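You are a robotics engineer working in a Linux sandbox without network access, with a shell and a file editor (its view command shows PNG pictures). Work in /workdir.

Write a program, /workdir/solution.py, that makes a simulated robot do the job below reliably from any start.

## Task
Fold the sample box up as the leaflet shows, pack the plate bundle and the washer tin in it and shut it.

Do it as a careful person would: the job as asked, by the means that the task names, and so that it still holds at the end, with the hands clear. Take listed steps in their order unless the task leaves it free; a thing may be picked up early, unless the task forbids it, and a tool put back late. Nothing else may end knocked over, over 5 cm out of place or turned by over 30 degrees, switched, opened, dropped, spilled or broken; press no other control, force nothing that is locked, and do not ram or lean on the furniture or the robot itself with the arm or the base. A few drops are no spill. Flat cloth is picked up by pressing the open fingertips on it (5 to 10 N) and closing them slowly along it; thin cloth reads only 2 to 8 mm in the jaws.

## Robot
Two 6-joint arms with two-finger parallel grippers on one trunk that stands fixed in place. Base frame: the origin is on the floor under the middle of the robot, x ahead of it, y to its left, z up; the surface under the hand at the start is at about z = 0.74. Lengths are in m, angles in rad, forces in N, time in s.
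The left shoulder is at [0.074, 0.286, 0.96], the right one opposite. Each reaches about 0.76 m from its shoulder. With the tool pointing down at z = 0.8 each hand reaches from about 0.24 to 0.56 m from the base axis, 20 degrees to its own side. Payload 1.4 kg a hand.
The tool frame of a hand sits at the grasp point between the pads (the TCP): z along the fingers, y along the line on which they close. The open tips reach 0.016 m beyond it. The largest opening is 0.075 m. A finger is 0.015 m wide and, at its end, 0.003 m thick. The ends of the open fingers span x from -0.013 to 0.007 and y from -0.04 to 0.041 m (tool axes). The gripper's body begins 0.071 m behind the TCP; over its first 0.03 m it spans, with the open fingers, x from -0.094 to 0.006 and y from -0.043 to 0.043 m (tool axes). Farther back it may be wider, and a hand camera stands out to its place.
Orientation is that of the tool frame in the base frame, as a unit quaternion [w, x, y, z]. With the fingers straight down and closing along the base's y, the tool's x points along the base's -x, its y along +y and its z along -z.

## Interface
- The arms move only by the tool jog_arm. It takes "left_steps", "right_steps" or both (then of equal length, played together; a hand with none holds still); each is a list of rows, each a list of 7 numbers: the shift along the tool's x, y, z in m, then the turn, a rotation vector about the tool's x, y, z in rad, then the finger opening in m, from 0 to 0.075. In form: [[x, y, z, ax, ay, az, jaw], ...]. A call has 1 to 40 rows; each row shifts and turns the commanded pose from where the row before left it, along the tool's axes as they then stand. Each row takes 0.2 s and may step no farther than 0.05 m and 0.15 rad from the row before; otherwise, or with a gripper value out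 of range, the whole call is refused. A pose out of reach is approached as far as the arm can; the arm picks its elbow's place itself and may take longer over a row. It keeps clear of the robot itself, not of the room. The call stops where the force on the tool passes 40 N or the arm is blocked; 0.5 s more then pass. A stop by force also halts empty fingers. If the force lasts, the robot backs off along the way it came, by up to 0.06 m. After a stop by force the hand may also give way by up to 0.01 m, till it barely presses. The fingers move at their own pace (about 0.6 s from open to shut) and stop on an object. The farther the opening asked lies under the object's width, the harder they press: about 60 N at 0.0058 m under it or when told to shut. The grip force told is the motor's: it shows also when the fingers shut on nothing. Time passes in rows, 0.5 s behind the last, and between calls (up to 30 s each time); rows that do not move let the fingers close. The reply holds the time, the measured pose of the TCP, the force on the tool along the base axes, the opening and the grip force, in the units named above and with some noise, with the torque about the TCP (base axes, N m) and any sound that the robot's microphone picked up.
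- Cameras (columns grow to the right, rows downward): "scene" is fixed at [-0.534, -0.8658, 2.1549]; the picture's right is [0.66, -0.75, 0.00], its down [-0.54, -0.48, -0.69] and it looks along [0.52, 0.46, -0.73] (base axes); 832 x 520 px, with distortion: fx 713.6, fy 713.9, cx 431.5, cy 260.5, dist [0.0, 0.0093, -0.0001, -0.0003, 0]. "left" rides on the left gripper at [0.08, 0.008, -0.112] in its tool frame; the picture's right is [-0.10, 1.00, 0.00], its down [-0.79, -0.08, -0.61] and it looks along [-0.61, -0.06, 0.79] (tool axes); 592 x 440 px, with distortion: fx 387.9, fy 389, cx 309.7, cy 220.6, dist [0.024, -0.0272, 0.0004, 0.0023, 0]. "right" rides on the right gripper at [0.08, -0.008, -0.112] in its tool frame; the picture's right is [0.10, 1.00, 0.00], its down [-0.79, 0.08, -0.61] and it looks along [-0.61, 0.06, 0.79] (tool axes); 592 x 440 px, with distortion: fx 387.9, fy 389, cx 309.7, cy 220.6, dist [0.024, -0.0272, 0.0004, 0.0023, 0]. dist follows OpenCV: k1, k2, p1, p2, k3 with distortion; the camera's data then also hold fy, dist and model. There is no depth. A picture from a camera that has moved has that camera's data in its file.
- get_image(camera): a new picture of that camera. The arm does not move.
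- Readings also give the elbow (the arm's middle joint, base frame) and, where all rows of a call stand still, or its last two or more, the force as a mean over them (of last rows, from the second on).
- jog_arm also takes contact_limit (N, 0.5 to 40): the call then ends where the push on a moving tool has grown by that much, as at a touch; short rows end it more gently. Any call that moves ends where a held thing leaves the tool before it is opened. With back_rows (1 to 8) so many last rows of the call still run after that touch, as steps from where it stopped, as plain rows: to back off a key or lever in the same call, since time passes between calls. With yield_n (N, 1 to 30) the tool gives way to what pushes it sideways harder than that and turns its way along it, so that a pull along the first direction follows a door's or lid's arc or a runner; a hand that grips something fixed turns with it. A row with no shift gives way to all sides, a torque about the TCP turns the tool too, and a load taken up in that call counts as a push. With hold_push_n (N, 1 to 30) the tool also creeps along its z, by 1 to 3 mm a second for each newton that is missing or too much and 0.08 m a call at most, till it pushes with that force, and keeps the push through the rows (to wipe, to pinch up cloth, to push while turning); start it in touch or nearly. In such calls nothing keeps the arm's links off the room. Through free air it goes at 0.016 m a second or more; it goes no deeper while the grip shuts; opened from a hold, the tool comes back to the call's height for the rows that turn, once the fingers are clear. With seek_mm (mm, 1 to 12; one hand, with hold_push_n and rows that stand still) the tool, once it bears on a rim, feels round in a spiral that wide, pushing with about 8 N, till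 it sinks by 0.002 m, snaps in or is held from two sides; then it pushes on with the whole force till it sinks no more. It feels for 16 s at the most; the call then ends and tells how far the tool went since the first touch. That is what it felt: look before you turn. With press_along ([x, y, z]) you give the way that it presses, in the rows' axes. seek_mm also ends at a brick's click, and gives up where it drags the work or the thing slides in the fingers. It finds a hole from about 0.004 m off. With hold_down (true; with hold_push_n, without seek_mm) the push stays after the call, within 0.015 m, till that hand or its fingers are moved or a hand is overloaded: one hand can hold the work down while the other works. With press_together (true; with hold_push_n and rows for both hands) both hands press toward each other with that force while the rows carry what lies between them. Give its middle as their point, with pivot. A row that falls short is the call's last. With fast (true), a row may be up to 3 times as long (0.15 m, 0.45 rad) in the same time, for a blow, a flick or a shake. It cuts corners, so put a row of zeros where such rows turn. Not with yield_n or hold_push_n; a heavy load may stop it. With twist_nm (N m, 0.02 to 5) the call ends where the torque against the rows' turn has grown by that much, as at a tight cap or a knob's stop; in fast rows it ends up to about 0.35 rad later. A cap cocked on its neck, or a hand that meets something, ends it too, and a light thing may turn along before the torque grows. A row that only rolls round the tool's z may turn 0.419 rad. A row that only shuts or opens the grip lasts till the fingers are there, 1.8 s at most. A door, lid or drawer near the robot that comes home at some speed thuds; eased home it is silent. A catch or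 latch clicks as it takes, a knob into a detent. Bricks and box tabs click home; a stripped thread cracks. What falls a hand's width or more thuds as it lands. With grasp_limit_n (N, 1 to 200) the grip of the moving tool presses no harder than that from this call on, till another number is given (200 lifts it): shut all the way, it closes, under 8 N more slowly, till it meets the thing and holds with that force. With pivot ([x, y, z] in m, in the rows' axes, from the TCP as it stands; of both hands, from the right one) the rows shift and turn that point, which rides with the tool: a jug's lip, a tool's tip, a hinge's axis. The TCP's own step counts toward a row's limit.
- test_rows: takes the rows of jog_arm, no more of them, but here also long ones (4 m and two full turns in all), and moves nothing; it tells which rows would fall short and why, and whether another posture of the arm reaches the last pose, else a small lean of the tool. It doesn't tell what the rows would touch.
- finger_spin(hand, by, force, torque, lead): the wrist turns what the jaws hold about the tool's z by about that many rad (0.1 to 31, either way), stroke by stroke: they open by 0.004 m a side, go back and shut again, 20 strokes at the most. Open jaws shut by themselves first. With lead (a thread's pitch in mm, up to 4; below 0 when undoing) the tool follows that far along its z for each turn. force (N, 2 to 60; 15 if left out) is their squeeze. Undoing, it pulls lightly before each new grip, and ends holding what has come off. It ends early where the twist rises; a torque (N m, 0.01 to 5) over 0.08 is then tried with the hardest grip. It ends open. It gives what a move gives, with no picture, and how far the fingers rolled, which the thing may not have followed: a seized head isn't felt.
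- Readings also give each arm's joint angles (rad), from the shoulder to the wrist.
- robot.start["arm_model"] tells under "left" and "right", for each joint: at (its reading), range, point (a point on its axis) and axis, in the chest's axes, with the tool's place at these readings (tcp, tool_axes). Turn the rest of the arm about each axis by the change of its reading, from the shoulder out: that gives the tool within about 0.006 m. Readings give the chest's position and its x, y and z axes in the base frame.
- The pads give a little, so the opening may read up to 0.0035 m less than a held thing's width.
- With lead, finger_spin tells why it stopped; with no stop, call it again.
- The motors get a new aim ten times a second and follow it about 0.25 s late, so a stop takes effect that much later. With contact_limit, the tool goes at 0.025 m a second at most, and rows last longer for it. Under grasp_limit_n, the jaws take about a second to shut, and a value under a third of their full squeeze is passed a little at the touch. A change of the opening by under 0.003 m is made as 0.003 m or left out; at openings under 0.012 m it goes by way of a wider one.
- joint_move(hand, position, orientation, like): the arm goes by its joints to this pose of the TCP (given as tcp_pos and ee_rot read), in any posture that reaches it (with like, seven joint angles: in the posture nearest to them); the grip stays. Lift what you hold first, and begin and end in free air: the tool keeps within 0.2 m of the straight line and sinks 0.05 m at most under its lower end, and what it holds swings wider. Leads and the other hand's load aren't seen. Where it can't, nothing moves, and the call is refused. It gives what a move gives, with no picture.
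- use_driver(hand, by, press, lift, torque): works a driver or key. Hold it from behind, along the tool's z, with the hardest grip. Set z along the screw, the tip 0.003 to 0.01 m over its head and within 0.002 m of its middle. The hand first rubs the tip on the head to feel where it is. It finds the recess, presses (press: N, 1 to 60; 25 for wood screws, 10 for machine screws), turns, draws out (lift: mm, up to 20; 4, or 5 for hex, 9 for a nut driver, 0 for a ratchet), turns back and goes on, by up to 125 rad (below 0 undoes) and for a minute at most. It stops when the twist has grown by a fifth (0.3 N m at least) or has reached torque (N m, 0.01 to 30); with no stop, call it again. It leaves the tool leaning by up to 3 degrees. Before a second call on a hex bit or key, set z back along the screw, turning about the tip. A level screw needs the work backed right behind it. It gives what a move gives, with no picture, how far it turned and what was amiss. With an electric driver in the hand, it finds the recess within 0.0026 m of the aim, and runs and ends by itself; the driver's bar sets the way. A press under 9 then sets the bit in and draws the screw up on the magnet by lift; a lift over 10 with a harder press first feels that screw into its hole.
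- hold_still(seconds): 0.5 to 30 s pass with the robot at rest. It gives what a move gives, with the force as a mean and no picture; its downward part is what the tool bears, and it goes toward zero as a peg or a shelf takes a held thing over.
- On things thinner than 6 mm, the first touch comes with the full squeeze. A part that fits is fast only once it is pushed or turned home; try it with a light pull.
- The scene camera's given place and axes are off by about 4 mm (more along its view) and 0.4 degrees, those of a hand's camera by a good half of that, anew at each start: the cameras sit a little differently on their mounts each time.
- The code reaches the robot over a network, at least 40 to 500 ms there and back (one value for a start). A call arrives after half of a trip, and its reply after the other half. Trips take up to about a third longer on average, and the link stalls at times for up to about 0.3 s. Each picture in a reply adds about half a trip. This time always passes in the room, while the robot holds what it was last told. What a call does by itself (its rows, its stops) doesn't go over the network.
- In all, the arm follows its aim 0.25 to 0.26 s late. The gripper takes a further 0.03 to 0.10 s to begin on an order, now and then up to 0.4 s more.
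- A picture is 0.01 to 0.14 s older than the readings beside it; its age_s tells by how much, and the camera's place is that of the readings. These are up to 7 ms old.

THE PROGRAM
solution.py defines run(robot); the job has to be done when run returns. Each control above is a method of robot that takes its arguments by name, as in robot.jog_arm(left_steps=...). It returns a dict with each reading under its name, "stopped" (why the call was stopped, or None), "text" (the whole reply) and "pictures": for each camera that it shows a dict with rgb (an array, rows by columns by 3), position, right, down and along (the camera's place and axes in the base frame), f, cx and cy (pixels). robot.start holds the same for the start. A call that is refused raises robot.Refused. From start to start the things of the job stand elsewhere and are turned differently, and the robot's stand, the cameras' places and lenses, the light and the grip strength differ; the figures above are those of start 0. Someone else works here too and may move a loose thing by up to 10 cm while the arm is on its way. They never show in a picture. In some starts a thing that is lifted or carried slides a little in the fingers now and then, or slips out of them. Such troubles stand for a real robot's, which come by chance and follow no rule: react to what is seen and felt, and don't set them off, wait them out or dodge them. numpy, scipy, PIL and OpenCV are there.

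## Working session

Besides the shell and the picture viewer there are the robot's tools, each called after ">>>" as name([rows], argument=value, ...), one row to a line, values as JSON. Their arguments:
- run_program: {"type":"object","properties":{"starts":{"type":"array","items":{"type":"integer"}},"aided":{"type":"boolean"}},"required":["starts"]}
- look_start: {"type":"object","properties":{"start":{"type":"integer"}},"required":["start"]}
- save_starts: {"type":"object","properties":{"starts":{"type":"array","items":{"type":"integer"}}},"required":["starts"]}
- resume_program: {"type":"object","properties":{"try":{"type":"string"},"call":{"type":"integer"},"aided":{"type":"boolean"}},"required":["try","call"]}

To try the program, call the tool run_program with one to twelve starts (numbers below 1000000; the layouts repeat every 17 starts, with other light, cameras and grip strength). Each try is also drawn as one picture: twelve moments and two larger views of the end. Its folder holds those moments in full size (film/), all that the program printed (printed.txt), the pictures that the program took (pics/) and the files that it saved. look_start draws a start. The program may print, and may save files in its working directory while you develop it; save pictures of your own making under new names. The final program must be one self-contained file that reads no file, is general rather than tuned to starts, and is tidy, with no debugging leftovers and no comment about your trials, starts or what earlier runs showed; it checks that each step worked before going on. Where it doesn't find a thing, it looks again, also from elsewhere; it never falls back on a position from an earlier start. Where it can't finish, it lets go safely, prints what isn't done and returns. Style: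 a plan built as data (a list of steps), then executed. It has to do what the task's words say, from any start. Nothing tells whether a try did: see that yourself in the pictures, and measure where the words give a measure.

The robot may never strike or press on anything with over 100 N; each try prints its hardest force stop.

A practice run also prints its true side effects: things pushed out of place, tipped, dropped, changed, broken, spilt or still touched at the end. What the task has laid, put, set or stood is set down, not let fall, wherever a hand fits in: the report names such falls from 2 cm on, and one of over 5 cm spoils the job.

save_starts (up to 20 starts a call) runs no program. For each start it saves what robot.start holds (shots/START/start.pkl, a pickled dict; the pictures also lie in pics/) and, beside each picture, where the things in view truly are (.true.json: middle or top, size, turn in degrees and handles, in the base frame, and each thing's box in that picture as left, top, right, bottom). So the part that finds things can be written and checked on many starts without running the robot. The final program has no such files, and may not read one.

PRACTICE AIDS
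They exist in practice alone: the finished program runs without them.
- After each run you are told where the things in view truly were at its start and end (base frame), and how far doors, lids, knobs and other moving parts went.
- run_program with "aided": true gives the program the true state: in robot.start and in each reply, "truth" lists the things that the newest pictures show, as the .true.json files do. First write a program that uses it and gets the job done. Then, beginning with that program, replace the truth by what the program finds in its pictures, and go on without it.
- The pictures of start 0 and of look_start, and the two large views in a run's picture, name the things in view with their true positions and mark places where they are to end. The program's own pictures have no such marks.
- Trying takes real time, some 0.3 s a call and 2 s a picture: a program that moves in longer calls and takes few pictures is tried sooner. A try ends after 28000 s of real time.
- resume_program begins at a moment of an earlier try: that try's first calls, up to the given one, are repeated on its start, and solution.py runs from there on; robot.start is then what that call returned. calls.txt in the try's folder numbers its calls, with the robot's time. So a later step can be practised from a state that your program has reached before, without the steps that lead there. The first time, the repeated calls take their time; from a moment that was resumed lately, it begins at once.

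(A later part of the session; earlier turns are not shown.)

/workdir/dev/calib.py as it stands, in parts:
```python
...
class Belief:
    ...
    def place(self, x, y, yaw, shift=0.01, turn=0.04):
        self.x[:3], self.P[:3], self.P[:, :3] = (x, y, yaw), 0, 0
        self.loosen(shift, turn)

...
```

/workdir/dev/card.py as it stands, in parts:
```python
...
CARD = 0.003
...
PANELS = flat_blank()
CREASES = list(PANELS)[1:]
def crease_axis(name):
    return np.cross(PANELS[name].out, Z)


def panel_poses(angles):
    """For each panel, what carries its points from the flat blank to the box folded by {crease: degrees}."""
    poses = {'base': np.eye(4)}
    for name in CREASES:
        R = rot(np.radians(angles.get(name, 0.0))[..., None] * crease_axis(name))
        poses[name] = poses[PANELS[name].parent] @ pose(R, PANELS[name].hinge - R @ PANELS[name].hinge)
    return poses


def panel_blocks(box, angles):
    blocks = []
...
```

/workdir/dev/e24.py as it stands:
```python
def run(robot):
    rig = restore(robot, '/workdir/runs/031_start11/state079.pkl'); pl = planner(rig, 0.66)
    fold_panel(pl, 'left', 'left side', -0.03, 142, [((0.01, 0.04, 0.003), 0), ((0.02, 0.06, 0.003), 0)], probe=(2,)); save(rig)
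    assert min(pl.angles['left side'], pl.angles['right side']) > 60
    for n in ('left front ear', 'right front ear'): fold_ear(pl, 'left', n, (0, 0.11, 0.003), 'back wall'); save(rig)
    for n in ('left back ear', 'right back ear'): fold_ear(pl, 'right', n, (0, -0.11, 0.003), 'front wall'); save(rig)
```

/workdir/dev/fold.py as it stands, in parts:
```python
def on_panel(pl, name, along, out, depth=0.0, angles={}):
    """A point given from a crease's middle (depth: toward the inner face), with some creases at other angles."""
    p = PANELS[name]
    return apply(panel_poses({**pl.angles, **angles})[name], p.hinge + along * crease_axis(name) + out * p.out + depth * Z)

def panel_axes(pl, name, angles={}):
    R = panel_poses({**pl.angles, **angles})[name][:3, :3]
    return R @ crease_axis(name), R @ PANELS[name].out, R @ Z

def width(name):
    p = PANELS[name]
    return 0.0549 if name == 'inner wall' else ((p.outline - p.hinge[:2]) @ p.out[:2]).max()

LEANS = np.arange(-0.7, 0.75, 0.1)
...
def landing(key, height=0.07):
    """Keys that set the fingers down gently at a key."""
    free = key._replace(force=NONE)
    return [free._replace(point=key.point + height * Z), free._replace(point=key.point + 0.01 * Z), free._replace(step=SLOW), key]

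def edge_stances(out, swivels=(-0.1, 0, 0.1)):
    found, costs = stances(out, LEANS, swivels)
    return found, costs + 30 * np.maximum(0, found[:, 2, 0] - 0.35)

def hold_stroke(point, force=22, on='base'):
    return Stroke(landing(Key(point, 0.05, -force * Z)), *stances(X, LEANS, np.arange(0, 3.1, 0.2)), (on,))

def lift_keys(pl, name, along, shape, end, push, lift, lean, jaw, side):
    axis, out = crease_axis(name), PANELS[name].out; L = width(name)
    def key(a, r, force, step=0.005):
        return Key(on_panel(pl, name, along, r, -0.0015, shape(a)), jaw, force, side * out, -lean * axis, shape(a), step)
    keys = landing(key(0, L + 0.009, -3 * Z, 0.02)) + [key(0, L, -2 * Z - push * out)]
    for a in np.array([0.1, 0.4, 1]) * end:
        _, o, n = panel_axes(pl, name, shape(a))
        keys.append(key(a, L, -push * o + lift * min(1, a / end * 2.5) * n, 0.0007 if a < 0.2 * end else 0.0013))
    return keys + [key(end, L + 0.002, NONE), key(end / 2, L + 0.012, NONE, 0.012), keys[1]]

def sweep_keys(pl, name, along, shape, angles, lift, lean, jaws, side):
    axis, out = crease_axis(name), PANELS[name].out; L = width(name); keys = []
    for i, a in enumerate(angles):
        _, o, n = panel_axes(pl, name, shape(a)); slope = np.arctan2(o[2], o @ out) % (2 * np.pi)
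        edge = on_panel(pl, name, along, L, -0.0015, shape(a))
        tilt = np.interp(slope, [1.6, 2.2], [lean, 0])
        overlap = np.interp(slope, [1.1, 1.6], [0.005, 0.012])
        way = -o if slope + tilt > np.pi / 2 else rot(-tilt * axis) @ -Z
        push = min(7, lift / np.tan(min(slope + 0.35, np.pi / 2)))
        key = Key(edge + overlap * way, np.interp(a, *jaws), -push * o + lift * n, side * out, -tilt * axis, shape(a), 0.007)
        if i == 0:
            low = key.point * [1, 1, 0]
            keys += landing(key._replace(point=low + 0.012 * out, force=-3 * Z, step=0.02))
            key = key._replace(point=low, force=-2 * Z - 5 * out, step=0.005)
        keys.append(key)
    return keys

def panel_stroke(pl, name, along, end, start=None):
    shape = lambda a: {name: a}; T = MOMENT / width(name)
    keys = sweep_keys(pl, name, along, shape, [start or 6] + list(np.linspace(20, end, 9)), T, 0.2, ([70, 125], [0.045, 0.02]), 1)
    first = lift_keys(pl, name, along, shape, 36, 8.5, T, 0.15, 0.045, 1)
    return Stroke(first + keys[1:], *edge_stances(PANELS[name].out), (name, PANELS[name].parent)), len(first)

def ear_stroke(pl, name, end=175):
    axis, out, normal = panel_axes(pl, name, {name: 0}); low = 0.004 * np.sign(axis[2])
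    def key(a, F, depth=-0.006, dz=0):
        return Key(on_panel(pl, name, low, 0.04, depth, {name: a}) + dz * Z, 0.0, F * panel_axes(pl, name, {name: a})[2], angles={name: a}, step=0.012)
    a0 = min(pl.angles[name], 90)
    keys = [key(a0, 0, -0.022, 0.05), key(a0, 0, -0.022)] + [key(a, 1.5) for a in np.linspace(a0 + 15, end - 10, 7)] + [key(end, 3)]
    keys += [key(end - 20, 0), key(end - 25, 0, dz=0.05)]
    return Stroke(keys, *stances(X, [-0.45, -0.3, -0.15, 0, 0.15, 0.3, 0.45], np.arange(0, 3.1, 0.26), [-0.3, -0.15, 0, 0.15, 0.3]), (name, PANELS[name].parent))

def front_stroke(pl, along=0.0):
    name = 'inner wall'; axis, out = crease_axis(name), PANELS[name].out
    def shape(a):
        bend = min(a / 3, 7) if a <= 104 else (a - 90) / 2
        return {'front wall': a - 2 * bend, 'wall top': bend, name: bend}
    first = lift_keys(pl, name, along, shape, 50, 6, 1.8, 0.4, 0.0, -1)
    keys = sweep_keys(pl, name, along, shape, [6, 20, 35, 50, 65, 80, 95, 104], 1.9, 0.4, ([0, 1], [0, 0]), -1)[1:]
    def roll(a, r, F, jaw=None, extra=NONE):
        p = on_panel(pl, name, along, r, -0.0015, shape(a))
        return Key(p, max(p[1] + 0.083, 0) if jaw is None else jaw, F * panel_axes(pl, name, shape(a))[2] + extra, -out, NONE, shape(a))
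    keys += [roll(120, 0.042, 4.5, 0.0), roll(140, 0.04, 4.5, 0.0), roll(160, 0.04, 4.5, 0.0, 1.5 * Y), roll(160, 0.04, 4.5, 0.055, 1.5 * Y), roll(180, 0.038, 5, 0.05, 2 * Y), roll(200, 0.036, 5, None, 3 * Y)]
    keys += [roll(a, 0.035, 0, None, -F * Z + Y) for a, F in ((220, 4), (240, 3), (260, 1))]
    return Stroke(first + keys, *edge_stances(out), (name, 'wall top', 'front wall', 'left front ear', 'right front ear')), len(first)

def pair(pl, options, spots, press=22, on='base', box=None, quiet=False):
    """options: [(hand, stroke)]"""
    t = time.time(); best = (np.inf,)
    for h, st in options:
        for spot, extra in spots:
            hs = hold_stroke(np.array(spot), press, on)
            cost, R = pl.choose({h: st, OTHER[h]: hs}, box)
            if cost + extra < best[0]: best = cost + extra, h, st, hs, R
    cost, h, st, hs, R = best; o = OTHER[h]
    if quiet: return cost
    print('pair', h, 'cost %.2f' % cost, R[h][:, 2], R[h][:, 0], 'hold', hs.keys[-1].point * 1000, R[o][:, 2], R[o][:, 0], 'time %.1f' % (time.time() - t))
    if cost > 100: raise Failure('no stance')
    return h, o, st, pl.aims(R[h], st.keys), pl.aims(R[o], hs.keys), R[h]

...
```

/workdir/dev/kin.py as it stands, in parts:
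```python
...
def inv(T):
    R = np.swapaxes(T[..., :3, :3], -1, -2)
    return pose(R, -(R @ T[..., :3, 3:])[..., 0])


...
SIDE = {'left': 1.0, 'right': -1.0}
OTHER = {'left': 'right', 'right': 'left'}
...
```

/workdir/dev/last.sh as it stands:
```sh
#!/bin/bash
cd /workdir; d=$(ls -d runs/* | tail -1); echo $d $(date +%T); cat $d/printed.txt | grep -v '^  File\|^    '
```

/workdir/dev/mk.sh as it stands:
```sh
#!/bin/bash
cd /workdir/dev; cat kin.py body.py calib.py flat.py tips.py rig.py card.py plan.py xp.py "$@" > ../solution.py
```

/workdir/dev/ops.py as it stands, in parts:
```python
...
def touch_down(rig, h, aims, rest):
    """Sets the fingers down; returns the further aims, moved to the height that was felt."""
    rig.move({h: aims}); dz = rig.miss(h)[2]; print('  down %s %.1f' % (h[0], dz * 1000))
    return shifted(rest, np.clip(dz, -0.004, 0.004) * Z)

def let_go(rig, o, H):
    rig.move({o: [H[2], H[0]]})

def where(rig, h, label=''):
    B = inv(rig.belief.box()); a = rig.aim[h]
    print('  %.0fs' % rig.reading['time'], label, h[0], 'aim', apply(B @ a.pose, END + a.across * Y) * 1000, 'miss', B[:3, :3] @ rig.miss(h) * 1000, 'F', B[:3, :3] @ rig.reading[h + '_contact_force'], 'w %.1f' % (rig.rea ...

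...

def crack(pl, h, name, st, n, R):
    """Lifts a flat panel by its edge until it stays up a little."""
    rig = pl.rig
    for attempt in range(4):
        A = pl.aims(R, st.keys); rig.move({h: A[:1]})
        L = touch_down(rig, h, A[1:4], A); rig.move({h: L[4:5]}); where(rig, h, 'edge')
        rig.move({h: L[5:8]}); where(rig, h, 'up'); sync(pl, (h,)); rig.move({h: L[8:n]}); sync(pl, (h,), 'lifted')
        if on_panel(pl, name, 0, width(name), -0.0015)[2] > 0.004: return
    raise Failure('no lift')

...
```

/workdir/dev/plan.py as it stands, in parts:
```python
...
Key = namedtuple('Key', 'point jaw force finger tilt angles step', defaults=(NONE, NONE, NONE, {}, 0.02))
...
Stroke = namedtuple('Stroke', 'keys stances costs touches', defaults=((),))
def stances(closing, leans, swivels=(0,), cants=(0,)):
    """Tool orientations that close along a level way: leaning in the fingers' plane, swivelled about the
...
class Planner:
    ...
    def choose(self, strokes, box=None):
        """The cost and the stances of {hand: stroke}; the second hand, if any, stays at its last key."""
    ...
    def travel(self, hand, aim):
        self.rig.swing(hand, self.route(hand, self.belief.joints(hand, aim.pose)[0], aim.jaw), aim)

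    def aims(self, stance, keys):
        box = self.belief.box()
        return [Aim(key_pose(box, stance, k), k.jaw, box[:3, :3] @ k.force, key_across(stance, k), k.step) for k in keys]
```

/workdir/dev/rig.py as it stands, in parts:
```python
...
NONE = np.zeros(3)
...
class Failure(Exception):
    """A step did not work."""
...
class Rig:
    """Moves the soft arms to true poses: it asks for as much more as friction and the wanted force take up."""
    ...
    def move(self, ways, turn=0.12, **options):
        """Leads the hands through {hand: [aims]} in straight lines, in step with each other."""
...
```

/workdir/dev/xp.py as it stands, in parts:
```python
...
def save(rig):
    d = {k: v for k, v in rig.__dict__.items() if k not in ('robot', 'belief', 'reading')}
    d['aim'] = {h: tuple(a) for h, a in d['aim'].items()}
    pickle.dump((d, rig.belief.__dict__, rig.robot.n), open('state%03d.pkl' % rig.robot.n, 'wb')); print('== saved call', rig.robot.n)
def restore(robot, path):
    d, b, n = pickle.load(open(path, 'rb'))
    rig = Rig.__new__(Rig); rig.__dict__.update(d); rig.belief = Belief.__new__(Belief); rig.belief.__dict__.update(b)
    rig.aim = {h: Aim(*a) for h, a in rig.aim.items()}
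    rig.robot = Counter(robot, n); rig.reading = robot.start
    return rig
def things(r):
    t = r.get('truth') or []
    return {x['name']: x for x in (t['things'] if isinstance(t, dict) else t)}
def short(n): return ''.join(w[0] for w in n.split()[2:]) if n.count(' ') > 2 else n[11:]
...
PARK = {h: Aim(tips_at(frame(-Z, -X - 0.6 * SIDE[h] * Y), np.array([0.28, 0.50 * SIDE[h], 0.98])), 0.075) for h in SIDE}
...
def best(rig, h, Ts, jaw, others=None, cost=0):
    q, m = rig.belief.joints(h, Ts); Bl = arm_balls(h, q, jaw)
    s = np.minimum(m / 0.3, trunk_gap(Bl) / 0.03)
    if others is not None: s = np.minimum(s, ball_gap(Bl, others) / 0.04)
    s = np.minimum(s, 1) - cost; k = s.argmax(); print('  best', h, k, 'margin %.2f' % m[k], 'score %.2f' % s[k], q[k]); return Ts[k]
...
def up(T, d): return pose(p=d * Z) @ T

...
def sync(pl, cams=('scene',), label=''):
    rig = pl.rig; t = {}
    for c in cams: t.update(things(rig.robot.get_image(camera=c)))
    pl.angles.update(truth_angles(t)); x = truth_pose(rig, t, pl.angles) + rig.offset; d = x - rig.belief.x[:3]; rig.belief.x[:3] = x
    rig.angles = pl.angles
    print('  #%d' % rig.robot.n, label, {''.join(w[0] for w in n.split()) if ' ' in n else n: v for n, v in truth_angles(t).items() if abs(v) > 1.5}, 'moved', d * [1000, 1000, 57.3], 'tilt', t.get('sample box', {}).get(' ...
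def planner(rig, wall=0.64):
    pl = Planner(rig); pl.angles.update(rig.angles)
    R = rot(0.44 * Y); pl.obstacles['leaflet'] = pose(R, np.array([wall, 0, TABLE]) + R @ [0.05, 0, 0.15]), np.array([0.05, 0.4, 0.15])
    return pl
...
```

```bash
cd /workdir/dev; mv e26.py old/; python3 - <<'E'
s=open('card.py').read()
s=s.replace('''folded by {crease: degrees}."""''','''folded by {crease: degrees};
    the panel named under 'held' stays on the table."""''').replace("    return poses\n\n\ndef panel_blocks","    back = inv(poses[angles.get('held', 'base')])\n    return {name: back @ T for name, T in poses.items()}\n\n\ndef panel_blocks")
open('card.py','w').write(s)
s=open('fold.py').read()
s=s.replace("""def hold_stroke(point, force=22, on='base'):
    return Stroke(landing(Key(point, 0.05, -force * Z)), *stances(X, LEANS, np.arange(0, 3.1, 0.2)), (on,))""",
"""def hold_stroke(point, force=22, on='base', jaw=0.05, angles={}):
    keys = landing(Key(point, jaw, -force * Z))
    return Stroke(keys[:-1] + [keys[-1]._replace(angles=angles)], *stances(X, LEANS, np.arange(0, 3.1, 0.2)), (on,))""")
a=s.index("def lift_keys"); b=s.index("def sweep_keys")
s=s[:a]+'''def lift_keys(pl, name, along, shape, end, push, lift, lean, jaw, side, follow=0.0):
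    axis, out = crease_axis(name), PANELS[name].out; L = width(name)
    sink = on_panel(pl, name, along, L, -0.0015, shape(0))[2]
    def key(a, r, force, step=0.005):
        return Key(on_panel(pl, name, along, r, -0.0015, shape(a)) - sink * Z, jaw, force, side * out, (follow * np.radians(a) - lean) * axis, shape(a), step)
    def load(a, share):
        _, o, n = panel_axes(pl, name, shape(a)); return -push * o + lift * share * n
    keys = landing(key(0, L + 0.009, -3 * Z, 0.02)) + [key(0, L, -2 * Z - push * out)]
    keys += [key(s * end, L, load(s * end, min(1, 2.5 * s)), step) for s, step in ((0.1, 0.003), (0.4, 0.006), (0.7, 0.006), (1, 0.006))]
    keys += [key(0.7 * end, L, load(0.7 * end, 0.3), 0.012), key(0.4 * end, L, load(0.4 * end, 0), 0.012), key(0.35 * end, L + 0.015, NONE, 0.012)]
    return keys + [keys[-1]._replace(point=keys[-1].point + 0.05 * Z)]

def pry_strokes(pl, name, edge, along, end=35):
    """Holds a narrow panel down and lifts the rest of the blank by the opposite edge."""
    shape = lambda a: {name: a, 'held': name}
    keys = lift_keys(pl, edge, along, shape, end, 6, 2.0, 0.15, 0.045, 1, 0.6)
    lifter = Stroke(keys, *edge_stances(PANELS[edge].out), (edge, PANELS[edge].parent))
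    return lifter, hold_stroke(on_panel(pl, name, -along, 0.021, 0.0015, shape(0)), 22, name, 0.03, shape(end))

'''+s[b:]
s=s.replace("""    first = lift_keys(pl, name, along, shape, 36, 8.5, T, 0.15, 0.045, 1)
    return Stroke(first + keys[1:], *edge_stances(PANELS[name].out), (name, PANELS[name].parent)), len(first)""",
"""    return Stroke(keys, *edge_stances(PANELS[name].out), (name, PANELS[name].parent))""")
a=s.index("def pair(")
s=s[:a]+'''def pair(pl, options, box=None, quiet=False):
    """options: [(hand, stroke, hold)]"""
    t = time.time(); best = (np.inf,)
    for h, st, hs in options:
        cost, R = pl.choose({h: st, OTHER[h]: hs}, box)
        if cost < best[0]: best = cost, h, st, hs, R
    cost, h, st, hs, R = best; o = OTHER[h]
    if quiet: return cost
    print('pair', h, 'cost %.2f' % cost, R[h][:, 2], R[h][:, 0], 'hold', hs.keys[-1].point * 1000, R[o][:, 2], R[o][:, 0], 'time %.1f' % (time.time() - t))
    if cost > 100: raise Failure('no stance')
    return h, o, st, pl.aims(R[h], st.keys), pl.aims(R[o], hs.keys)

'''
open('fold.py','w').write(s)
s=open('ops.py').read()
s=s[:s.index('def crack')]+'''def take_places(pl, h, o, A, H):
    rig = pl.rig
    try: pl.travel(h, A[0]); pl.travel(o, H[0])
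    except Failure:
        print('  via park'); pl.travel(o, PARK[o]); pl.travel(h, A[0]); pl.travel(o, H[0])
    rig.move({o: H[1:]}); where(rig, o, 'hold')

def pry(pl, name, edge, alongs):
    rig = pl.rig; print('--- pry', name)
    h, o, st, A, H = pair(pl, [(h, *pry_strokes(pl, name, edge, a)) for h in SIDE for a in alongs]); take_places(pl, h, o, A, H)
    A = touch_down(rig, h, A[1:4], A); rig.move({h: A[4:5]}); where(rig, h, 'edge')
    rig.move({h: A[5:9]}); where(rig, h, 'up'); print('  ', {k[11:]: v['now'] for k, v in things(rig.robot.get_image(camera='scene')).items() if abs(v.get('now', 0)) > 1.5})
    rig.move({h: A[9:]}); let_go(rig, o, H); sync(pl, (h, o, 'scene'), 'free')

def fold_panel(pl, h, name, along, end, spots, hold=8, probe=()):
    rig = pl.rig; print('---', name); st = panel_stroke(pl, name, along, end, min(pl.angles[name], 15))
    h, o, st, A, H = pair(pl, [(h, st, hold_stroke(np.array(s), on=PANELS[name].parent)) for s in spots]); take_places(pl, h, o, A, H)
    A = touch_down(rig, h, A[1:4], A); i = 4
    for j in [4 + k for k in probe] + [len(A) - 1]:
        rig.move({h: A[i:j + 1]}); where(rig, h); sync(pl, (h,), 'want %.0f' % st.keys[j].angles[name]); i = j + 1
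    rig.robot.hold_still(seconds=hold)
    back = [a._replace(force=NONE) for a in A[-2:-4:-1]]
    rig.move({h: back + [back[-1]._replace(pose=up(back[-1].pose, 0.06))]}); let_go(rig, o, H); sync(pl, (h, 'scene'), 'free')

def fold_ear(pl, h, name, spot, on, hold=2):
    rig = pl.rig; print('---', name)
    h, o, st, A, H = pair(pl, [(h, ear_stroke(pl, name), hold_stroke(np.array(spot), 12, on))]); take_places(pl, h, o, A, H)
    rig.move({h: A[1:6]}); where(rig, h); sync(pl, (h,), 'want %.0f' % st.keys[5].angles[name])
    rig.move({h: A[6:-2]}); rig.robot.hold_still(seconds=hold); where(rig, h); sync(pl, (h,), 'held')
    rig.move({h: A[-2:]}); let_go(rig, o, H); sync(pl, (h, 'scene'), 'free')
'''
open('ops.py','w').write(s)
E
cat > off2.py <<'E'
import sys
src=''.join(open('/workdir/dev/%s.py'%f).read() for f in 'kin body calib flat tips rig card plan xp fold'.split()); exec(src)
class R: start=pickle.load(open('/workdir/shots/0/start.pkl','rb')); Refused=Exception
rig=Rig(R); rig.angles={}; pl=planner(rig,0.66)
for a in sys.argv[1:]:
    x,y,yaw=map(float,a.split(',')); rig.belief.place(x,y,np.radians(yaw)); print(a)
    pl.angles=dict.fromkeys(CREASES,0.0)
    for n,e in (('left side','right side'),('right side','left side')):
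        print('  ',n,{h:np.array([pair(pl,[(h,*pry_strokes(pl,n,e,al))],quiet=True) for al in (-0.04,0,0.04)]) for h in SIDE})
    pl.angles.update({k:90 for k in CREASES if 'side' in k or 'ear' in k or k in('front wall','wall top','inner wall')})
    for n,e in (('left wing','right wing'),('right wing','left wing')):
        print('  ',n,{h:np.array([pair(pl,[(h,*pry_strokes(pl,n,e,al))],quiet=True) for al in (-0.04,-0.01,0.01,0.04)]) for h in SIDE})
E
python3 off2.py .4,.09,180 .4,.15,180
```

```text
.4,.09,180
   left side {'left': array([1.4, 2. , 2.5]), 'right': array([0.4, 0.2, 0.2])}
   right side {'left': array([0.1, 0.3, 0.3]), 'right': array([229.6, 118.1,  13.2])}
   left wing {'left': array([0.2, 0.2, 0.2, 0.2]), 'right': array([4.2, 3.7, 5.3, 2.1])}
   right wing {'left': array([278.8, 266.6, 131.2, 130.9]), 'right': array([0.2, 0. , 0. , 0.7])}
.4,.15,180
   left side {'left': array([  2.2,   3.8, 123.4]), 'right': array([0.2, 0.2, 0.2])}
   right side {'left': array([0.9, 0.3, 0.1]), 'right': array([165.4, 138.9, 123.3])}
   left wing {'left': array([0.2, 0.2, 0.3, 0.4]), 'right': array([2.1, 2.1, 1.4, 1. ])}
   right wing {'left': array([  2.6, 219.8, 114.9, 115.7]), 'right': array([0.3, 0.2, 0.2, 0.1])}
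```

```bash
cd /workdir/dev; mv e24.py old/; cat > e27.py <<'E'
def run(robot):
    rig = restore(robot, '/workdir/runs/029_start11/state031.pkl'); pl = planner(rig, 0.66)
    pry(pl, 'left side', 'right side', (0, 0.03)); save(rig)
    pry(pl, 'right side', 'left side', (-0.03, 0)); save(rig)
    assert min(pl.angles['left side'], pl.angles['right side']) > 5
    fold_panel(pl, 'left', 'left side', -0.03, 142, [(0.01, 0.04, 0.003), (0.02, 0.06, 0.003)], probe=(2,)); save(rig)
    fold_panel(pl, 'left', 'right side', 0.03, 142, [(-0.01, 0.04, 0.003)], probe=(2,)); save(rig)
    assert min(pl.angles['left side'], pl.angles['right side']) > 60
    for n in ('left front ear', 'right front ear'): fold_ear(pl, 'left', n, (0, 0.11, 0.003), 'back wall'); save(rig)
    for n in ('left back ear', 'right back ear'): fold_ear(pl, 'right', n, (0, -0.11, 0.003), 'front wall'); save(rig)
E
./mk.sh fold.py ops.py e27.py
```

```text
(no output)
```

>>> resume_program(try="029_start11", call=31, aided=true)

```text
start 11: the program crashed; ended at 154 s after 24 calls; force stops 0; side effects: none; picture: runs/036_start11/film.png
truly, at the start (base frame, m): sample box middle [0.434, 0.087, 0.741], turned -180.0 degrees; plate bundle middle [0.375, -0.301, 0.748], turned -54.0 degrees; sample box inside top [0.434, 0.085, 0.743], turned -180.0 degrees; washer tin middle [0.567, -0.323, 0.748], turned -119.0 degrees; folded work shirt middle [0.49, 0.546, 0.769], turned -89.0 degrees; sample box inner wall middle [0.434, 0.257, 0.741], turned to -0.0 degrees (shut 90.0, open 0.0); sample box right front ear middle [0.32, 0.194, 0.741], turned to -0.0 degrees (shut 90.0, open 0.0); folded work shirt middle [0.507, 0.551, 0.749], turned -91.0 degrees; sample box wall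 top middle [0.434, 0.227, 0.741], turned to -0.0 degrees (shut 90.0, open 0.0); sample box front wall middle [0.434, 0.196, 0.741], turned to -0.0 degrees (shut 90.0, open 0.0); top tool cabinet drawer middle [-0.1, -0.717, 0.872], slid to 0.0 (shut 0.0, open 0.375); sample box lid flap middle [0.435, -0.226, 0.741], turned to 0.0 degrees (shut 90.0, open 0.0); sample box right side middle [0.32, 0.087, 0.741], turned to -0.0 degrees (shut 90.0, open 0.0); sample box left front ear middle [0.548, 0.195, 0.741], turned to -0.0 degrees (shut 90.0, open 0.0); second tool cabinet drawer middle [-0.1, -0.717, 0.779], slid to 0.0 (shut 0.0, open 0.375); sample box right lid wing middle [0.331, -0.13, 0.741], turned to 0.0 degrees (shut 90.0, open 0.0)
truly, at the end (base frame, m): sample box middle [0.4, 0.088, 0.741], turned 180.0 degrees; plate bundle middle [0.375, -0.301, 0.748], turned -54.0 degrees; sample box inside top [0.4, 0.086, 0.743], turned 180.0 degrees; washer tin middle [0.567, -0.323, 0.748], turned -119.0 degrees; sample box right side middle [0.286, 0.089, 0.743], turned to 3.7 degrees (shut 90.0, open 0.0); sample box left side middle [0.507, 0.087, 0.76], turned to 41.4 degrees (shut 90.0, open 0.0); sample box right front ear middle [0.287, 0.197, 0.743], turned to 0.2 degrees (shut 90.0, open 0.0); sample box left front ear middle [0.508, 0.195, 0.76], turned to 0.2 degrees (shut 90.0, open 0.0); sample box front wall middle [0.401, 0.197, 0.742], turned to 0.9 degrees (shut 90.0, open 0.0); sample box right back ear middle [0.285, -0.019, 0.743], turned to 0.1 degrees (shut 90.0, open 0.0); sample box left back ear middle [0.507, -0.02, 0.759], turned to -1.0 degrees (shut 90.0, open 0.0); sample box wall top middle [0.401, 0.228, 0.742], turned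 to -0.0 degrees (shut 90.0, open 0.0); sample box back wall middle [0.399, -0.021, 0.741], turned to 0.0 degrees (shut 90.0, open 0.0); sample box inner wall middle [0.402, 0.259, 0.743], turned to -0.0 degrees (shut 90.0, open 0.0); sample box right lid wing middle [0.295, -0.128, 0.742], turned to 1.4 degrees (shut 90.0, open 0.0); folding leaflet middle [0.769, -0.008, 0.873], turned -81.0 degrees
truly, parts that move: sample box inner wall turns from 90 (shut) to 0 (open) degrees: -0 at the start, -0 to -0 on the way, -0 at the end; sample box right front ear turns from 90 (shut) to 0 (open) degrees: -0 at the start, -0 to 0.2 on the way, 0.2 at the end; sample box wall top turns from 90 (shut) to 0 (open) degrees: -0 at the start, -0 to -0 on the way, -0 at the end; sample box front wall turns from 90 (shut) to 0 (open) degrees: -0 at the start, -0 to 2.8 on the way, 0.9 at the end; top tool cabinet drawer slides from 0 (shut) to 375 (open) mm: 0 at the start, 0 to 0 on the way, 0 at the end; sample box lid flap turns from 90 (shut) to 0 (open) degrees: 0 at the start, 0 to 0.2 on the way, 0.2 at the end; sample box right side turns from 90 (shut) to 0 (open) degrees: -0 at the start, -0.1 to 19.4 on the way, 3.7 at the end; sample box left front ear turns from 90 (shut) to 0 (open) degrees: -0 at the start, -0 to 0.3 on the way, 0.2 at the end
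--- pry left side
pair right cost 0.19 [ 0.  -0.6 -0.8] [ 0.   0.8 -0.6] hold [-107.5  -30.     3. ] [ 0.   0.1 -1. ] [0.3 0.9 0.1] time 2.4
  105s hold l aim [-107.5  -30.     3.8] miss [ 0.1  0.6 -2.2] F [-0.   0.8 21.5] w 29.9 lag 96mm 14deg
  down r -0.5
  109s edge r aim [141.8 -30.    0.7] miss [-0.6  4.4 -1.7] F [6.5 0.8 0.3] w 45.6 lag 37mm 7deg
  115s up r aim [101.3 -30.  131.9] miss [-1.6  4.  -2. ] F [7.2 1.5 1.8] w 45.6 lag 41mm 8deg
   {'right side': 6.9, 'left side': 33.6, 'front wall': 2.8, 'back wall': 10.4, 'left lid wing': 3.7}
  #43 free {'ls': 10.3} moved [ 0.   0.3 -0.2] tilt 0
== saved call 43
--- pry right side
pair left cost 0.05 [ 0.   0.3 -1. ] [0.  1.  0.3] hold [107.5 -30.    3. ] [ 0.1 -0.1 -1. ] [-0.8  0.5 -0.1] time 1.3
  135s hold r aim [107.5 -30.    3.2] miss [-0.7  0.6  1.7] F [ 1.3 -1.1 23.5] w 29.9 lag 89mm 11deg
  down l -2.9
  138s edge l aim [-141.2  -30.    -0.6] miss [3.2 1.3 3.3] F [-7.3  1.   2.5] w 45.6 lag 47mm 10deg
  145s up l aim [-95.2 -30.  128.4] miss [ 26.9   0.5 -20.9] F [-3.5  0.6 -0.7] w 45.2 lag 26mm 5deg
   {'right side': 19.4, 'left side': 78.3, 'front wall': 1.9, 'back wall': 3.8, 'right lid wing': 3.9}
  #55 free {'rs': 3.7, 'ls': 41.4} moved [-0.   0.2  0.1] tilt 0
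== saved call 55
Traceback (most recent call last):
  File "solution.py", line 999, in run
    assert min(pl.angles['left side'], pl.angles['right side']) > 5
           ^^^^^^^^^^^^^^^^^^^^^^^^^^^^^^^^^^^^^^^^^^^^^^^^^^^^^^^^
AssertionError
```

```bash
cd /workdir/dev; python3 - <<'E'
s=open('fold.py').read()
s=s.replace("def sweep_keys",'''def hoist_strokes(pl, name, handle, along, end=36):
    """Holds a narrow panel down and lifts the rest of the blank by the opposite panel, which stands up."""
    shape = lambda a: {name: a, 'held': name}
    def key(a, jaw, lift=0.0, depth=0.024, step=0.008):
        force = lift * panel_axes(pl, PANELS[handle].parent, shape(a))[2]
        return Key(on_panel(pl, handle, along, width(handle) - depth, 0, shape(a)), jaw, force, NONE, np.radians(pl.angles[handle] + a - 90) * crease_axis(handle), shape(a), step)
    keys = [key(0, 0.04, depth=-0.04, step=0.02), key(0, 0.04, step=0.02), key(0, 0.001), key(0, 0.001), key(0, 0.001)]
    keys += [key(s * end, 0.001, lift) for s, lift in ((0.35, 2.5), (0.7, 2.5), (1, 2.5), (0.65, 1), (0.3, 0))]
    keys += [key(0.3 * end, 0.04), key(0.3 * end, 0.04), key(0.3 * end, 0.04, depth=-0.04, step=0.02)]
    lifter = Stroke(keys, *stances(PANELS[handle].out, LEANS), (handle,))
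    return lifter, hold_stroke(on_panel(pl, name, -along, 0.021, 0.0015, shape(0)), 20, name, 0.03, shape(end))

def sweep_keys''')
open('fold.py','w').write(s)
s=open('ops.py').read()
s=s.replace("def fold_panel",'''def peek(rig, cam='scene'): print('   #%d' % (rig.robot.n + 1), {short(k): v['now'] for k, v in things(rig.robot.get_image(camera=cam)).items() if abs(v.get('now', 0)) > 1.5 and k.startswith('sample')})

def hoist(pl, name, handle, alongs):
    rig = pl.rig; print('--- hoist', name)
    h, o, st, A, H = pair(pl, [(h, *hoist_strokes(pl, name, handle, a)) for h in SIDE for a in alongs]); take_places(pl, h, o, A, H)
    rig.move({h: A[1:5]}); where(rig, h, 'grip %.1f' % rig.reading[h + '_finger_force'])
    rig.move({h: A[5:8]}); where(rig, h, 'up'); peek(rig)
    rig.move({h: A[8:]}); let_go(rig, o, H); sync(pl, (h, o, 'scene'), 'free')

def fold_panel''')
open('ops.py','w').write(s)
E
cat > e27.py <<'E'
def run(robot):
    rig = restore(robot, '/workdir/runs/036_start11/state043.pkl'); pl = planner(rig, 0.66)
    fold_panel(pl, 'left', 'left side', -0.03, 142, [(0.01, 0.04, 0.003), (0.02, 0.06, 0.003)], probe=(2,)); save(rig)
    hoist(pl, 'right side', 'left side', (-0.03, 0, 0.03)); save(rig)
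    assert min(pl.angles['left side'], pl.angles['right side']) > 5
    fold_panel(pl, 'left', 'right side', 0.03, 142, [(-0.01, 0.04, 0.003)], probe=(2,)); save(rig)
    assert min(pl.angles['left side'], pl.angles['right side']) > 60
    for n in ('left front ear', 'right front ear'): fold_ear(pl, 'left', n, (0, 0.11, 0.003), 'back wall'); save(rig)
    for n in ('left back ear', 'right back ear'): fold_ear(pl, 'right', n, (0, -0.11, 0.003), 'front wall'); save(rig)
E
./mk.sh fold.py ops.py e27.py
```

```text
(no output)
```

>>> resume_program(try="036_start11", call=43, aided=true)

```text
start 11: the program ran to its end; ended at 352 s after 86 calls; force stops 0; side effects: none; picture: runs/037_start11/film.png
truly, at the start (base frame, m): sample box middle [0.434, 0.087, 0.741], turned -180.0 degrees; plate bundle middle [0.375, -0.301, 0.748], turned -54.0 degrees; sample box inside top [0.434, 0.085, 0.743], turned -180.0 degrees; washer tin middle [0.567, -0.323, 0.748], turned -119.0 degrees; folded work shirt middle [0.49, 0.546, 0.769], turned -89.0 degrees; sample box inner wall middle [0.434, 0.257, 0.741], turned to -0.0 degrees (shut 90.0, open 0.0); sample box right front ear middle [0.32, 0.194, 0.741], turned to -0.0 degrees (shut 90.0, open 0.0); folded work shirt middle [0.507, 0.551, 0.749], turned -91.0 degrees; sample box wall top middle [0.434, 0.227, 0.741], turned to -0.0 degrees (shut 90.0, open 0.0); sample box front wall middle [0.434, 0.196, 0.741], turned to -0.0 degrees (shut 90.0, open 0.0); top tool cabinet drawer middle [-0.1, -0.717, 0.872], slid to 0.0 (shut 0.0, open 0.375); sample box lid flap middle [0.435, -0.226, 0.741], turned to 0.0 degrees (shut 90.0, open 0.0); sample box right side middle [0.32, 0.087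, 0.741], turned to -0.0 degrees (shut 90.0, open 0.0); sample box left front ear middle [0.548, 0.195, 0.741], turned to -0.0 degrees (shut 90.0, open 0.0); second tool cabinet drawer middle [-0.1, -0.717, 0.779], slid to 0.0 (shut 0.0, open 0.375); sample box right lid wing middle [0.331, -0.13, 0.741], turned to 0.0 degrees (shut 90.0, open 0.0)
truly, at the end (base frame, m): sample box middle [0.401, 0.089, 0.742], turned 180.0 degrees; plate bundle middle [0.375, -0.301, 0.748], turned -54.0 degrees; sample box inside top [0.401, 0.087, 0.743], turned 180.0 degrees; washer tin middle [0.567, -0.323, 0.748], turned -119.0 degrees; sample box right back ear middle [0.329, 0.015, 0.779], turned to 99.4 degrees (shut 90.0, open 0.0); sample box front wall middle [0.401, 0.198, 0.742], turned to 0.1 degrees (shut 90.0, open 0.0); sample box left front ear middle [0.474, 0.162, 0.779], turned to 99.0 degrees (shut 90.0, open 0.0); sample box wall top middle [0.402, 0.229, 0.742], turned to 0.0 degrees (shut 90.0, open 0.0); sample box right side middle [0.303, 0.089, 0.767], turned to 65.4 degrees (shut 90.0, open 0.0); sample box right front ear middle [0.33, 0.162, 0.779], turned to 99.1 degrees (shut 90.0, open 0.0); sample box inner wall middle [0.402, 0.259, 0.742], turned to -0.0 degrees (shut 90.0, open 0.0); sample box back wall middle [0.401, -0.021, 0.742], turned to -0.1 degrees (shut 90.0, open 0.0); sample box left side middle [0.499, 0.088, 0.766], turned to 64.3 degrees (shut 90.0, open 0.0); sample box left back ear middle [0.473, 0.015, 0.779], turned to 99.3 degrees (shut 90.0, open 0.0); sample box right lid wing middle [0.297, -0.128, 0.742], turned to 1.3 degrees (shut 90.0, open 0.0); sample box lid middle [0.4, -0.125, 0.741], turned to 0.0 degrees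 (shut 90.0, open 0.0)
truly, parts that move: sample box inner wall turns from 90 (shut) to 0 (open) degrees: -0 at the start, -0 to -0 on the way, -0 at the end; sample box right front ear turns from 90 (shut) to 0 (open) degrees: -0 at the start, -5 to 172 on the way, 99.1 at the end; sample box wall top turns from 90 (shut) to 0 (open) degrees: -0 at the start, -0 to -0 on the way, 0 at the end; sample box front wall turns from 90 (shut) to 0 (open) degrees: -0 at the start, -2 to 2.8 on the way, 0.1 at the end; top tool cabinet drawer slides from 0 (shut) to 375 (open) mm: 0 at the start, 0 to 0 on the way, 0 at the end; sample box lid flap turns from 90 (shut) to 0 (open) degrees: 0 at the start, 0 to 0.2 on the way, 0.2 at the end; sample box right side turns from 90 (shut) to 0 (open) degrees: -0 at the start, -0 to 137.1 on the way, 65.4 at the end; sample box left front ear turns from 90 (shut) to 0 (open) degrees: -0 at the start, -1.3 to 172 on the way, 99 at the end
0.7 -0.1] w 0.0 lag 7mm 2deg
  #89 held {'rs': 81.1, 'ls': 47.6, 'lfe': 172.0} moved [ 0.   0.3 -0. ] tilt 0
  #93 free {'rs': 81.1, 'ls': 64.1, 'lfe': 99.3} moved [-0.1 -0.   0. ] tilt 0
== saved call 93
--- right front ear
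pair left cost 0.00 [ 0.  0. -1.] [0.5 0.9 0. ] hold [  0. 110.   3.] [-0. -0. -1.] [ 0.8  0.6 -0. ] time 0.5
  283s hold r aim [ -0. 110.   3.] miss [-0.1  1.9  0.1] F [-1.  -1.  14.8] w 50.0 lag 39mm 2deg
  287s  l aim [ 52.  -84.5  39.7] miss [ 5.8 -0.9 -1.5] F [ 2.7 -1.8  1.1] w 0.0 lag 10mm 2deg
  #98 want 90 {'fw': -2.0, 'bw': 1.9, 'rs': 91.9, 'rfe': 86.5, 'ls': 64.1, 'lfe': 99.2} moved [ 0.4 -0.3 -0.1] tilt 2
  290s  l aim [ 82.6 -39.   35. ] miss [16.  -4.  -0.4] F [-0.7  0.2  0.2] w 0.0 lag 10mm 2deg
  #101 held {'rs': 58.9, 'rfe': 172.0, 'ls': 64.1} moved [-0.2  0.3  0. ] tilt 0
  #105 free {'rs': 65.2, 'rfe': 99.2, 'ls': 64.1, 'lfe': 99.2} moved [-0.1 -0.  -0. ] tilt 0
== saved call 105
--- left back ear
pair right cost 0.08 [-0.1 -0.2 -1. ] [ 0.5 -0.9  0.1] hold [   0. -110.    3.] [-0. -0. -1.] [ 0.8  0.6 -0. ] time 0.5
  311s hold l aim [   0. -110.    3.] miss [ 1.3 -0.5 -0.9] F [-0.1 -0.8 13.6] w 49.8 lag 30mm 4deg
  315s  r aim [-64.7  84.5  49.3] miss [-4.4  4.9 -3.1] F [-0.6  1.6 -0.8] w 0.0 lag 14mm 2deg
  #110 want 90 {'bw': -1.8, 'rs': 65.2, 'rfe': 99.1, 'ls': 88.6, 'lfe': 99.1, 'lbe': 68.6} moved [0.  0.2 0. ] tilt 1
  318s  r aim [-92.1  39.1  36. ] miss [-14.    5.2  -0.2] F [-1.8 -1.1 -0.4] w 0.0 lag 6mm 1deg
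  #113 held {'rs': 65.2, 'rfe': 99.1, 'ls': 46.0, 'lfe': 99.1, 'lbe': 172.0} moved [-0.  -0.2 -0. ] tilt 0
  #117 free {'rs': 65.3, 'rfe': 99.1, 'ls': 64.3, 'lfe': 99.1, 'lbe': 99.3} moved [-0. -0. -0.] tilt 0
== saved call 117
--- right back ear
pair right cost 0.00 [ 0.  0. -1.] [ 0.7 -0.7  0. ] hold [   0. -110.    3.] [-0. -0. -1.] [ 0.7  0.7 -0. ] time 0.6
  336s hold l aim [  -0. -110.    3.] miss [ 1.5  1.6 -0.7] F [ 1.8  1.6 13.4] w 49.8 lag 32mm 4deg
  339s  r aim [63.7 84.4 47.6] miss [2.3 1.2 1. ] F [ 2.   2.5 -0.2] w 0.0 lag 11mm 1deg
  #122 want 90 {'rs': 86.1, 'rfe': 99.1, 'rbe': 85.5, 'ls': 64.3, 'lfe': 99.0, 'lbe': 99.3} moved [0.  0.2 0. ] tilt 1
  342s  r aim [91.5 39.  34.9] miss [11.6  6.  -1.8] F [-2.1 -0.7  0.9] w 0.0 lag 9mm 2deg
  #125 held {'rs': 47.0, 'rfe': 99.1, 'rbe': 172.0, 'ls': 64.3, 'lfe': 99.0, 'lbe': 99.3} moved [ 0.1 -0.2 -0. ] tilt 0
  #129 free {'rs': 65.4, 'rfe': 99.1, 'rbe': 99.4, 'ls': 64.3, 'lfe': 99.0, 'lbe': 99.3} moved [-0.1  0.  -0. ] tilt 0
== saved call 129
```

```bash
cd /workdir; dev/last.sh | head -30 | cut -c1-190
```

```text
runs/037_start11 00:00:13
--- left side
pair left cost 0.21 [-0.   0.3 -1. ] [-0.1  1.   0.3] hold [20. 60.  3.] [-0.2  0.1 -1. ] [-0.9  0.4  0.2] time 1.8
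  135s hold r aim [20.  60.   4.6] miss [1.7 0.8 0.5] F [ 0.3  0.  23.1] w 50.0 lag 96mm 16deg
  down l -1.0
  140s  l aim [-131.5  -30.    28.4] miss [ 2.   2.5 -2.4] F [-5.4 -0.7 -2.2] w 45.4 lag 27mm 6deg
  #49 want 35 {'ls': 36.9} moved [-0.1  0.1  0.1] tilt 0
  145s  l aim [-53.4 -29.8  30.7] miss [-3.6  2.4  3.2] F [-4.5  0.5  3.3] w 20.1 lag 33mm 6deg
  #51 want 142 {'ls': 134.9} moved [-0.  0.  0.] tilt 0
  #56 free {'ls': 79.7} moved [-0. -0. -0.] tilt 0
== saved call 56
--- hoist right side
pair left cost 0.04 [ 0.   0.3 -1. ] [0.  1.  0.3] hold [107.5 -30.    3. ] [ 0. -0. -1.] [-0.7  0.7 -0. ] time 1.6
  173s hold r aim [107.5 -30.    3. ] miss [-0.5  0.7  1.9] F [ 1.8  2.7 22.2] w 29.9 lag 80mm 9deg
  176s grip 59.6 l aim [-92.1 -30.   34.6] miss [ 2.2  0.7 -1.6] F [1.1 0.8 0.7] w 2.0 lag 2mm 0deg
  180s up l aim [-39.9 -30.  133.5] miss [ 1.6  0.1 -1.8] F [-1.4  0.3 -1.8] w 2.0 lag 10mm 2deg
   #62 {'rs': 34.2, 'ls': 79.8, 'fw': 1.9, 'bw': 4.4, 'rlw': 9.8}
  #67 free {'rs': 10.6, 'ls': 78.6} moved [0.4 0.7 0.3] tilt 0
== saved call 67
--- right side
pair left cost 0.28 [ 0.   0.3 -1. ] [0.1 1.  0.3] hold [-10.  40.   3.] [ 0.3 -0.4 -0.9] [-0.5  0.7 -0.5] time 3.5
  via park
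  216s hold r aim [-10.  40.   4.] miss [ 0.2 -0.2  0.8] F [ 1.6  1.2 23.9] w 50.0 lag 98mm 13deg
  down l -0.7
  221s  l aim [131.5 -30.   28.8] miss [ 1.6 -4.2 -2.5] F [ 3.7 -1.7 -2.4] w 45.4 lag 45mm 9deg
  #74 want 35 {'rs': 40.7, 'ls': 78.6} moved [ 0.1  0.  -0.1] tilt 0
  226s  l aim [ 53.4 -29.9  31. ] miss [ 7.  -2.4  3.7] F [ 4.2 -1.7  4.9] w 20.2 lag 22mm 5deg
  #76 want 142 {'rs': 136.8, 'rfe': -4.3, 'rbe': -4.3, 'ls': 78.6} moved [0.1 0.  0. ] tilt 0
  #81 free {'rs': 81.1, 'ls': 78.6} moved [ 0.1 -0.   0. ] tilt 0
== saved call 81
```

View /workdir/runs/037_start11/film.png

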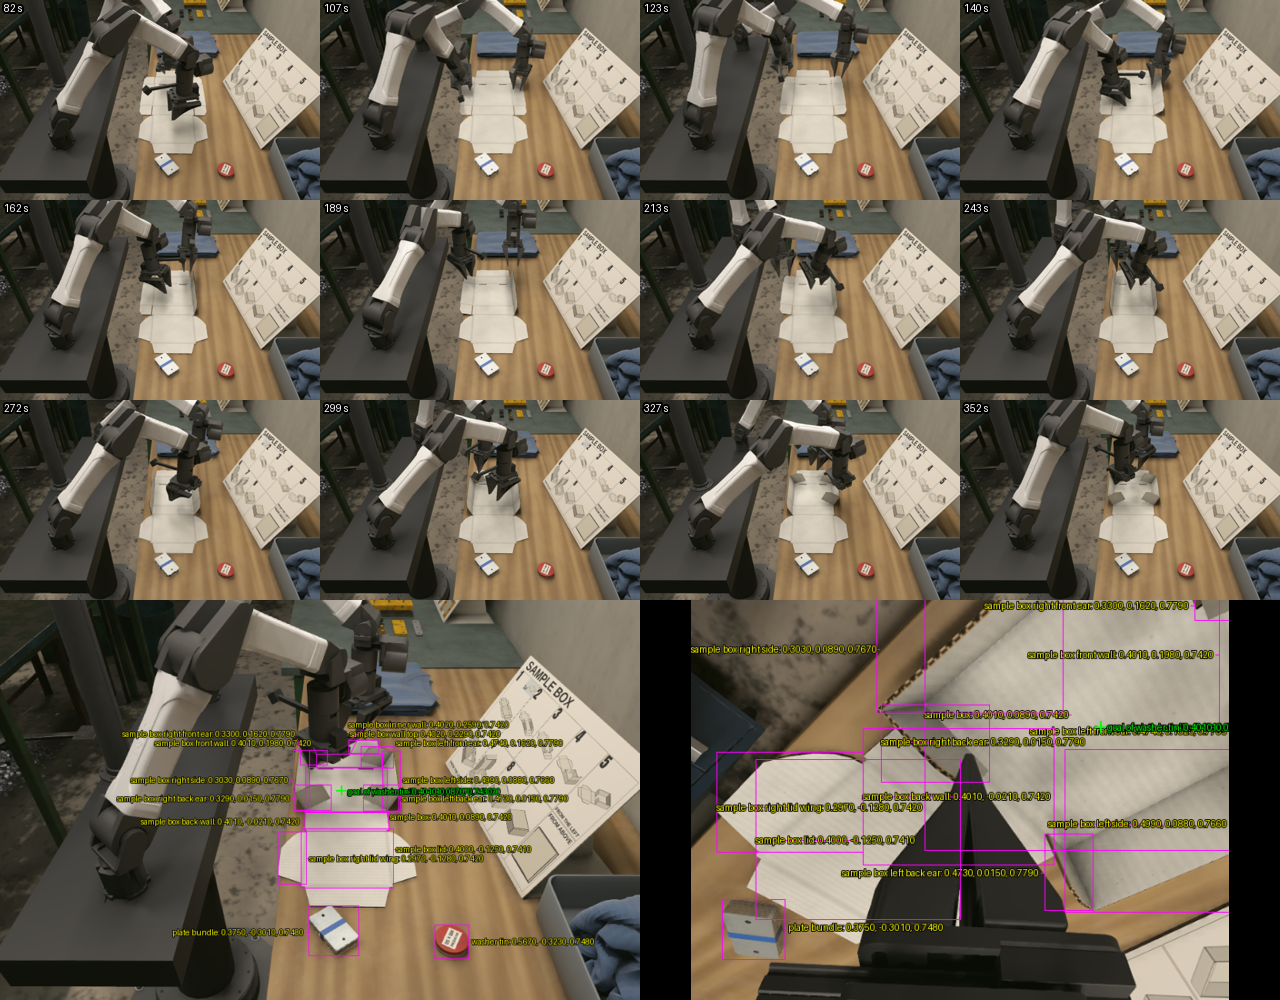

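```bash
cd /workdir/dev; python3 - <<'E'
s=open('fold.py').read()
s=s.replace("def ear_stroke(pl, name, end=175):","def ear_stroke(pl, name, end=150):").replace("[key(a, 1.5) for a in np.linspace(a0 + 15, end - 10, 7)] + [key(end, 3)]","[key(a, 0.8) for a in np.linspace(a0 + 15, end - 10, 7)] + [key(end, 0.8)]")
s=s.replace("keys += [key(end - 20, 0), key(end - 25, 0, dz=0.05)]","keys += [key(end * 0.58, 0, -0.012), key(end * 0.58, 0, -0.012, 0.05)]")
a=s.index("def front_stroke"); b=s.index("def pair(")
s=s[:a]+'''def front_shape(a):
    bend = min(a / 5, 5) if a <= 100 else (a - 90) / 2
    return {'front wall': a - 2 * bend, 'wall top': bend, 'inner wall': bend}

FRONT = ('inner wall', 'wall top', 'front wall', 'left front ear', 'right front ear')

def front_pry(pl):
    return Stroke(lift_keys(pl, 'inner wall', 0, front_shape, 45, 8.5, 2.4, 0.15, 0.045, 1), *edge_stances(-Y), FRONT)

def front_stroke(pl, along=0.0):
    name = 'inner wall'; out = PANELS[name].out; shape = front_shape
    keys = sweep_keys(pl, name, along, shape, [10, 22, 35, 50, 65, 80, 100], 1.6, 0.45, ([0, 1], [0, 0]), -1)
    def roll(a, r, F, jaw=None, extra=NONE):
        p = on_panel(pl, name, along, r, -0.0015, shape(a))
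        return Key(p, max(p[1] + 0.083, 0) if jaw is None else jaw, F * panel_axes(pl, name, shape(a))[2] + extra, -out, NONE, shape(a), 0.007)
    keys += [roll(120, 0.042, 4.5, 0.0), roll(140, 0.04, 4.5, 0.0), roll(160, 0.04, 4.5, 0.0, 1.5 * Y), roll(160, 0.04, 4.5, 0.055, 1.5 * Y), roll(180, 0.038, 4.5, 0.05, 2 * Y), roll(200, 0.036, 4.5, None, 3 * Y)]
    keys += [roll(a, 0.035, 0, None, -F * Z + Y) for a, F in ((220, 4), (240, 3), (260, 1))]
    return Stroke(keys, *edge_stances(out), FRONT)

'''+s[b:]
open('fold.py','w').write(s)
s=open('ops.py').read()
s=s.replace("""def pry(pl, name, edge, alongs):
    rig = pl.rig; print('--- pry', name)
    h, o, st, A, H = pair(pl, [(h, *pry_strokes(pl, name, edge, a)) for h in SIDE for a in alongs]); take_places(pl, h, o, A, H)""","""def pry(pl, options):
    rig = pl.rig; print('--- pry')
    h, o, st, A, H = pair(pl, options); take_places(pl, h, o, A, H)""")
s=s.replace("""print('  ', {k[11:]: v['now'] for k, v in things(rig.robot.get_image(camera='scene')).items() if abs(v.get('now', 0)) > 1.5})""","peek(rig)")
s=s.replace("""    rig.move({h: A[1:6]}); where(rig, h); sync(pl, (h,), 'want %.0f' % st.keys[5].angles[name])
    rig.move({h: A[6:-2]}); rig.robot.hold_still(seconds=hold); where(rig, h); sync(pl, (h,), 'held')""","""    rig.move({h: A[1:-2]}); rig.robot.hold_still(seconds=hold); where(rig, h); peek(rig, h)""")
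open('ops.py','w').write(s)
E
cat > e28.py <<'E'
def roll_front(pl):
    rig = pl.rig; print('--- roll'); st = front_stroke(pl)
    h, o, st, A, H = pair(pl, [('left', st, hold_stroke(np.array([0, y, CARD]))) for y in (0.03, 0.045)]); take_places(pl, h, o, A, H)
    A = touch_down(rig, h, A[1:4], A); i = 4
    for j in [7, 10] + list(range(12, len(A))):
        rig.move({h: A[i:j + 1]}); where(rig, h, '%.0f' % sum(st.keys[j].angles.values())); peek(rig, h); i = j + 1
        if j in (13, 16): save(rig)
    save(rig); last = A[-1]._replace(force=NONE)
    for w in (0.01, 0.007):
        rig.move({h: [last._replace(jaw=w)] * 3}); where(rig, h, 'grip %.0f' % rig.reading[h + '_finger_force']); peek(rig, h); print(rig.reading['text'][-150:] if 'lick' in rig.reading['text'] else '')
    rig.move({h: [last._replace(jaw=0.03)] * 3}); peek(rig, h)
def run(robot):
    rig = restore(robot, '/workdir/runs/037_start11/state081.pkl'); pl = planner(rig, 0.66)
    for n in ('left front ear', 'right front ear'): fold_ear(pl, 'left', n, (0, 0.11, 0.003), 'back wall')
    for n in ('left back ear', 'right back ear'): fold_ear(pl, 'right', n, (0, -0.11, 0.003), 'front wall')
    save(rig)
    pry(pl, [('left', front_pry(pl), hold_stroke(np.array([0, 0.03, CARD])))]); save(rig)
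    assert pl.angles['front wall'] > 4
    roll_front(pl)
E
./mk.sh fold.py ops.py e28.py
```

```text
(no output)
```

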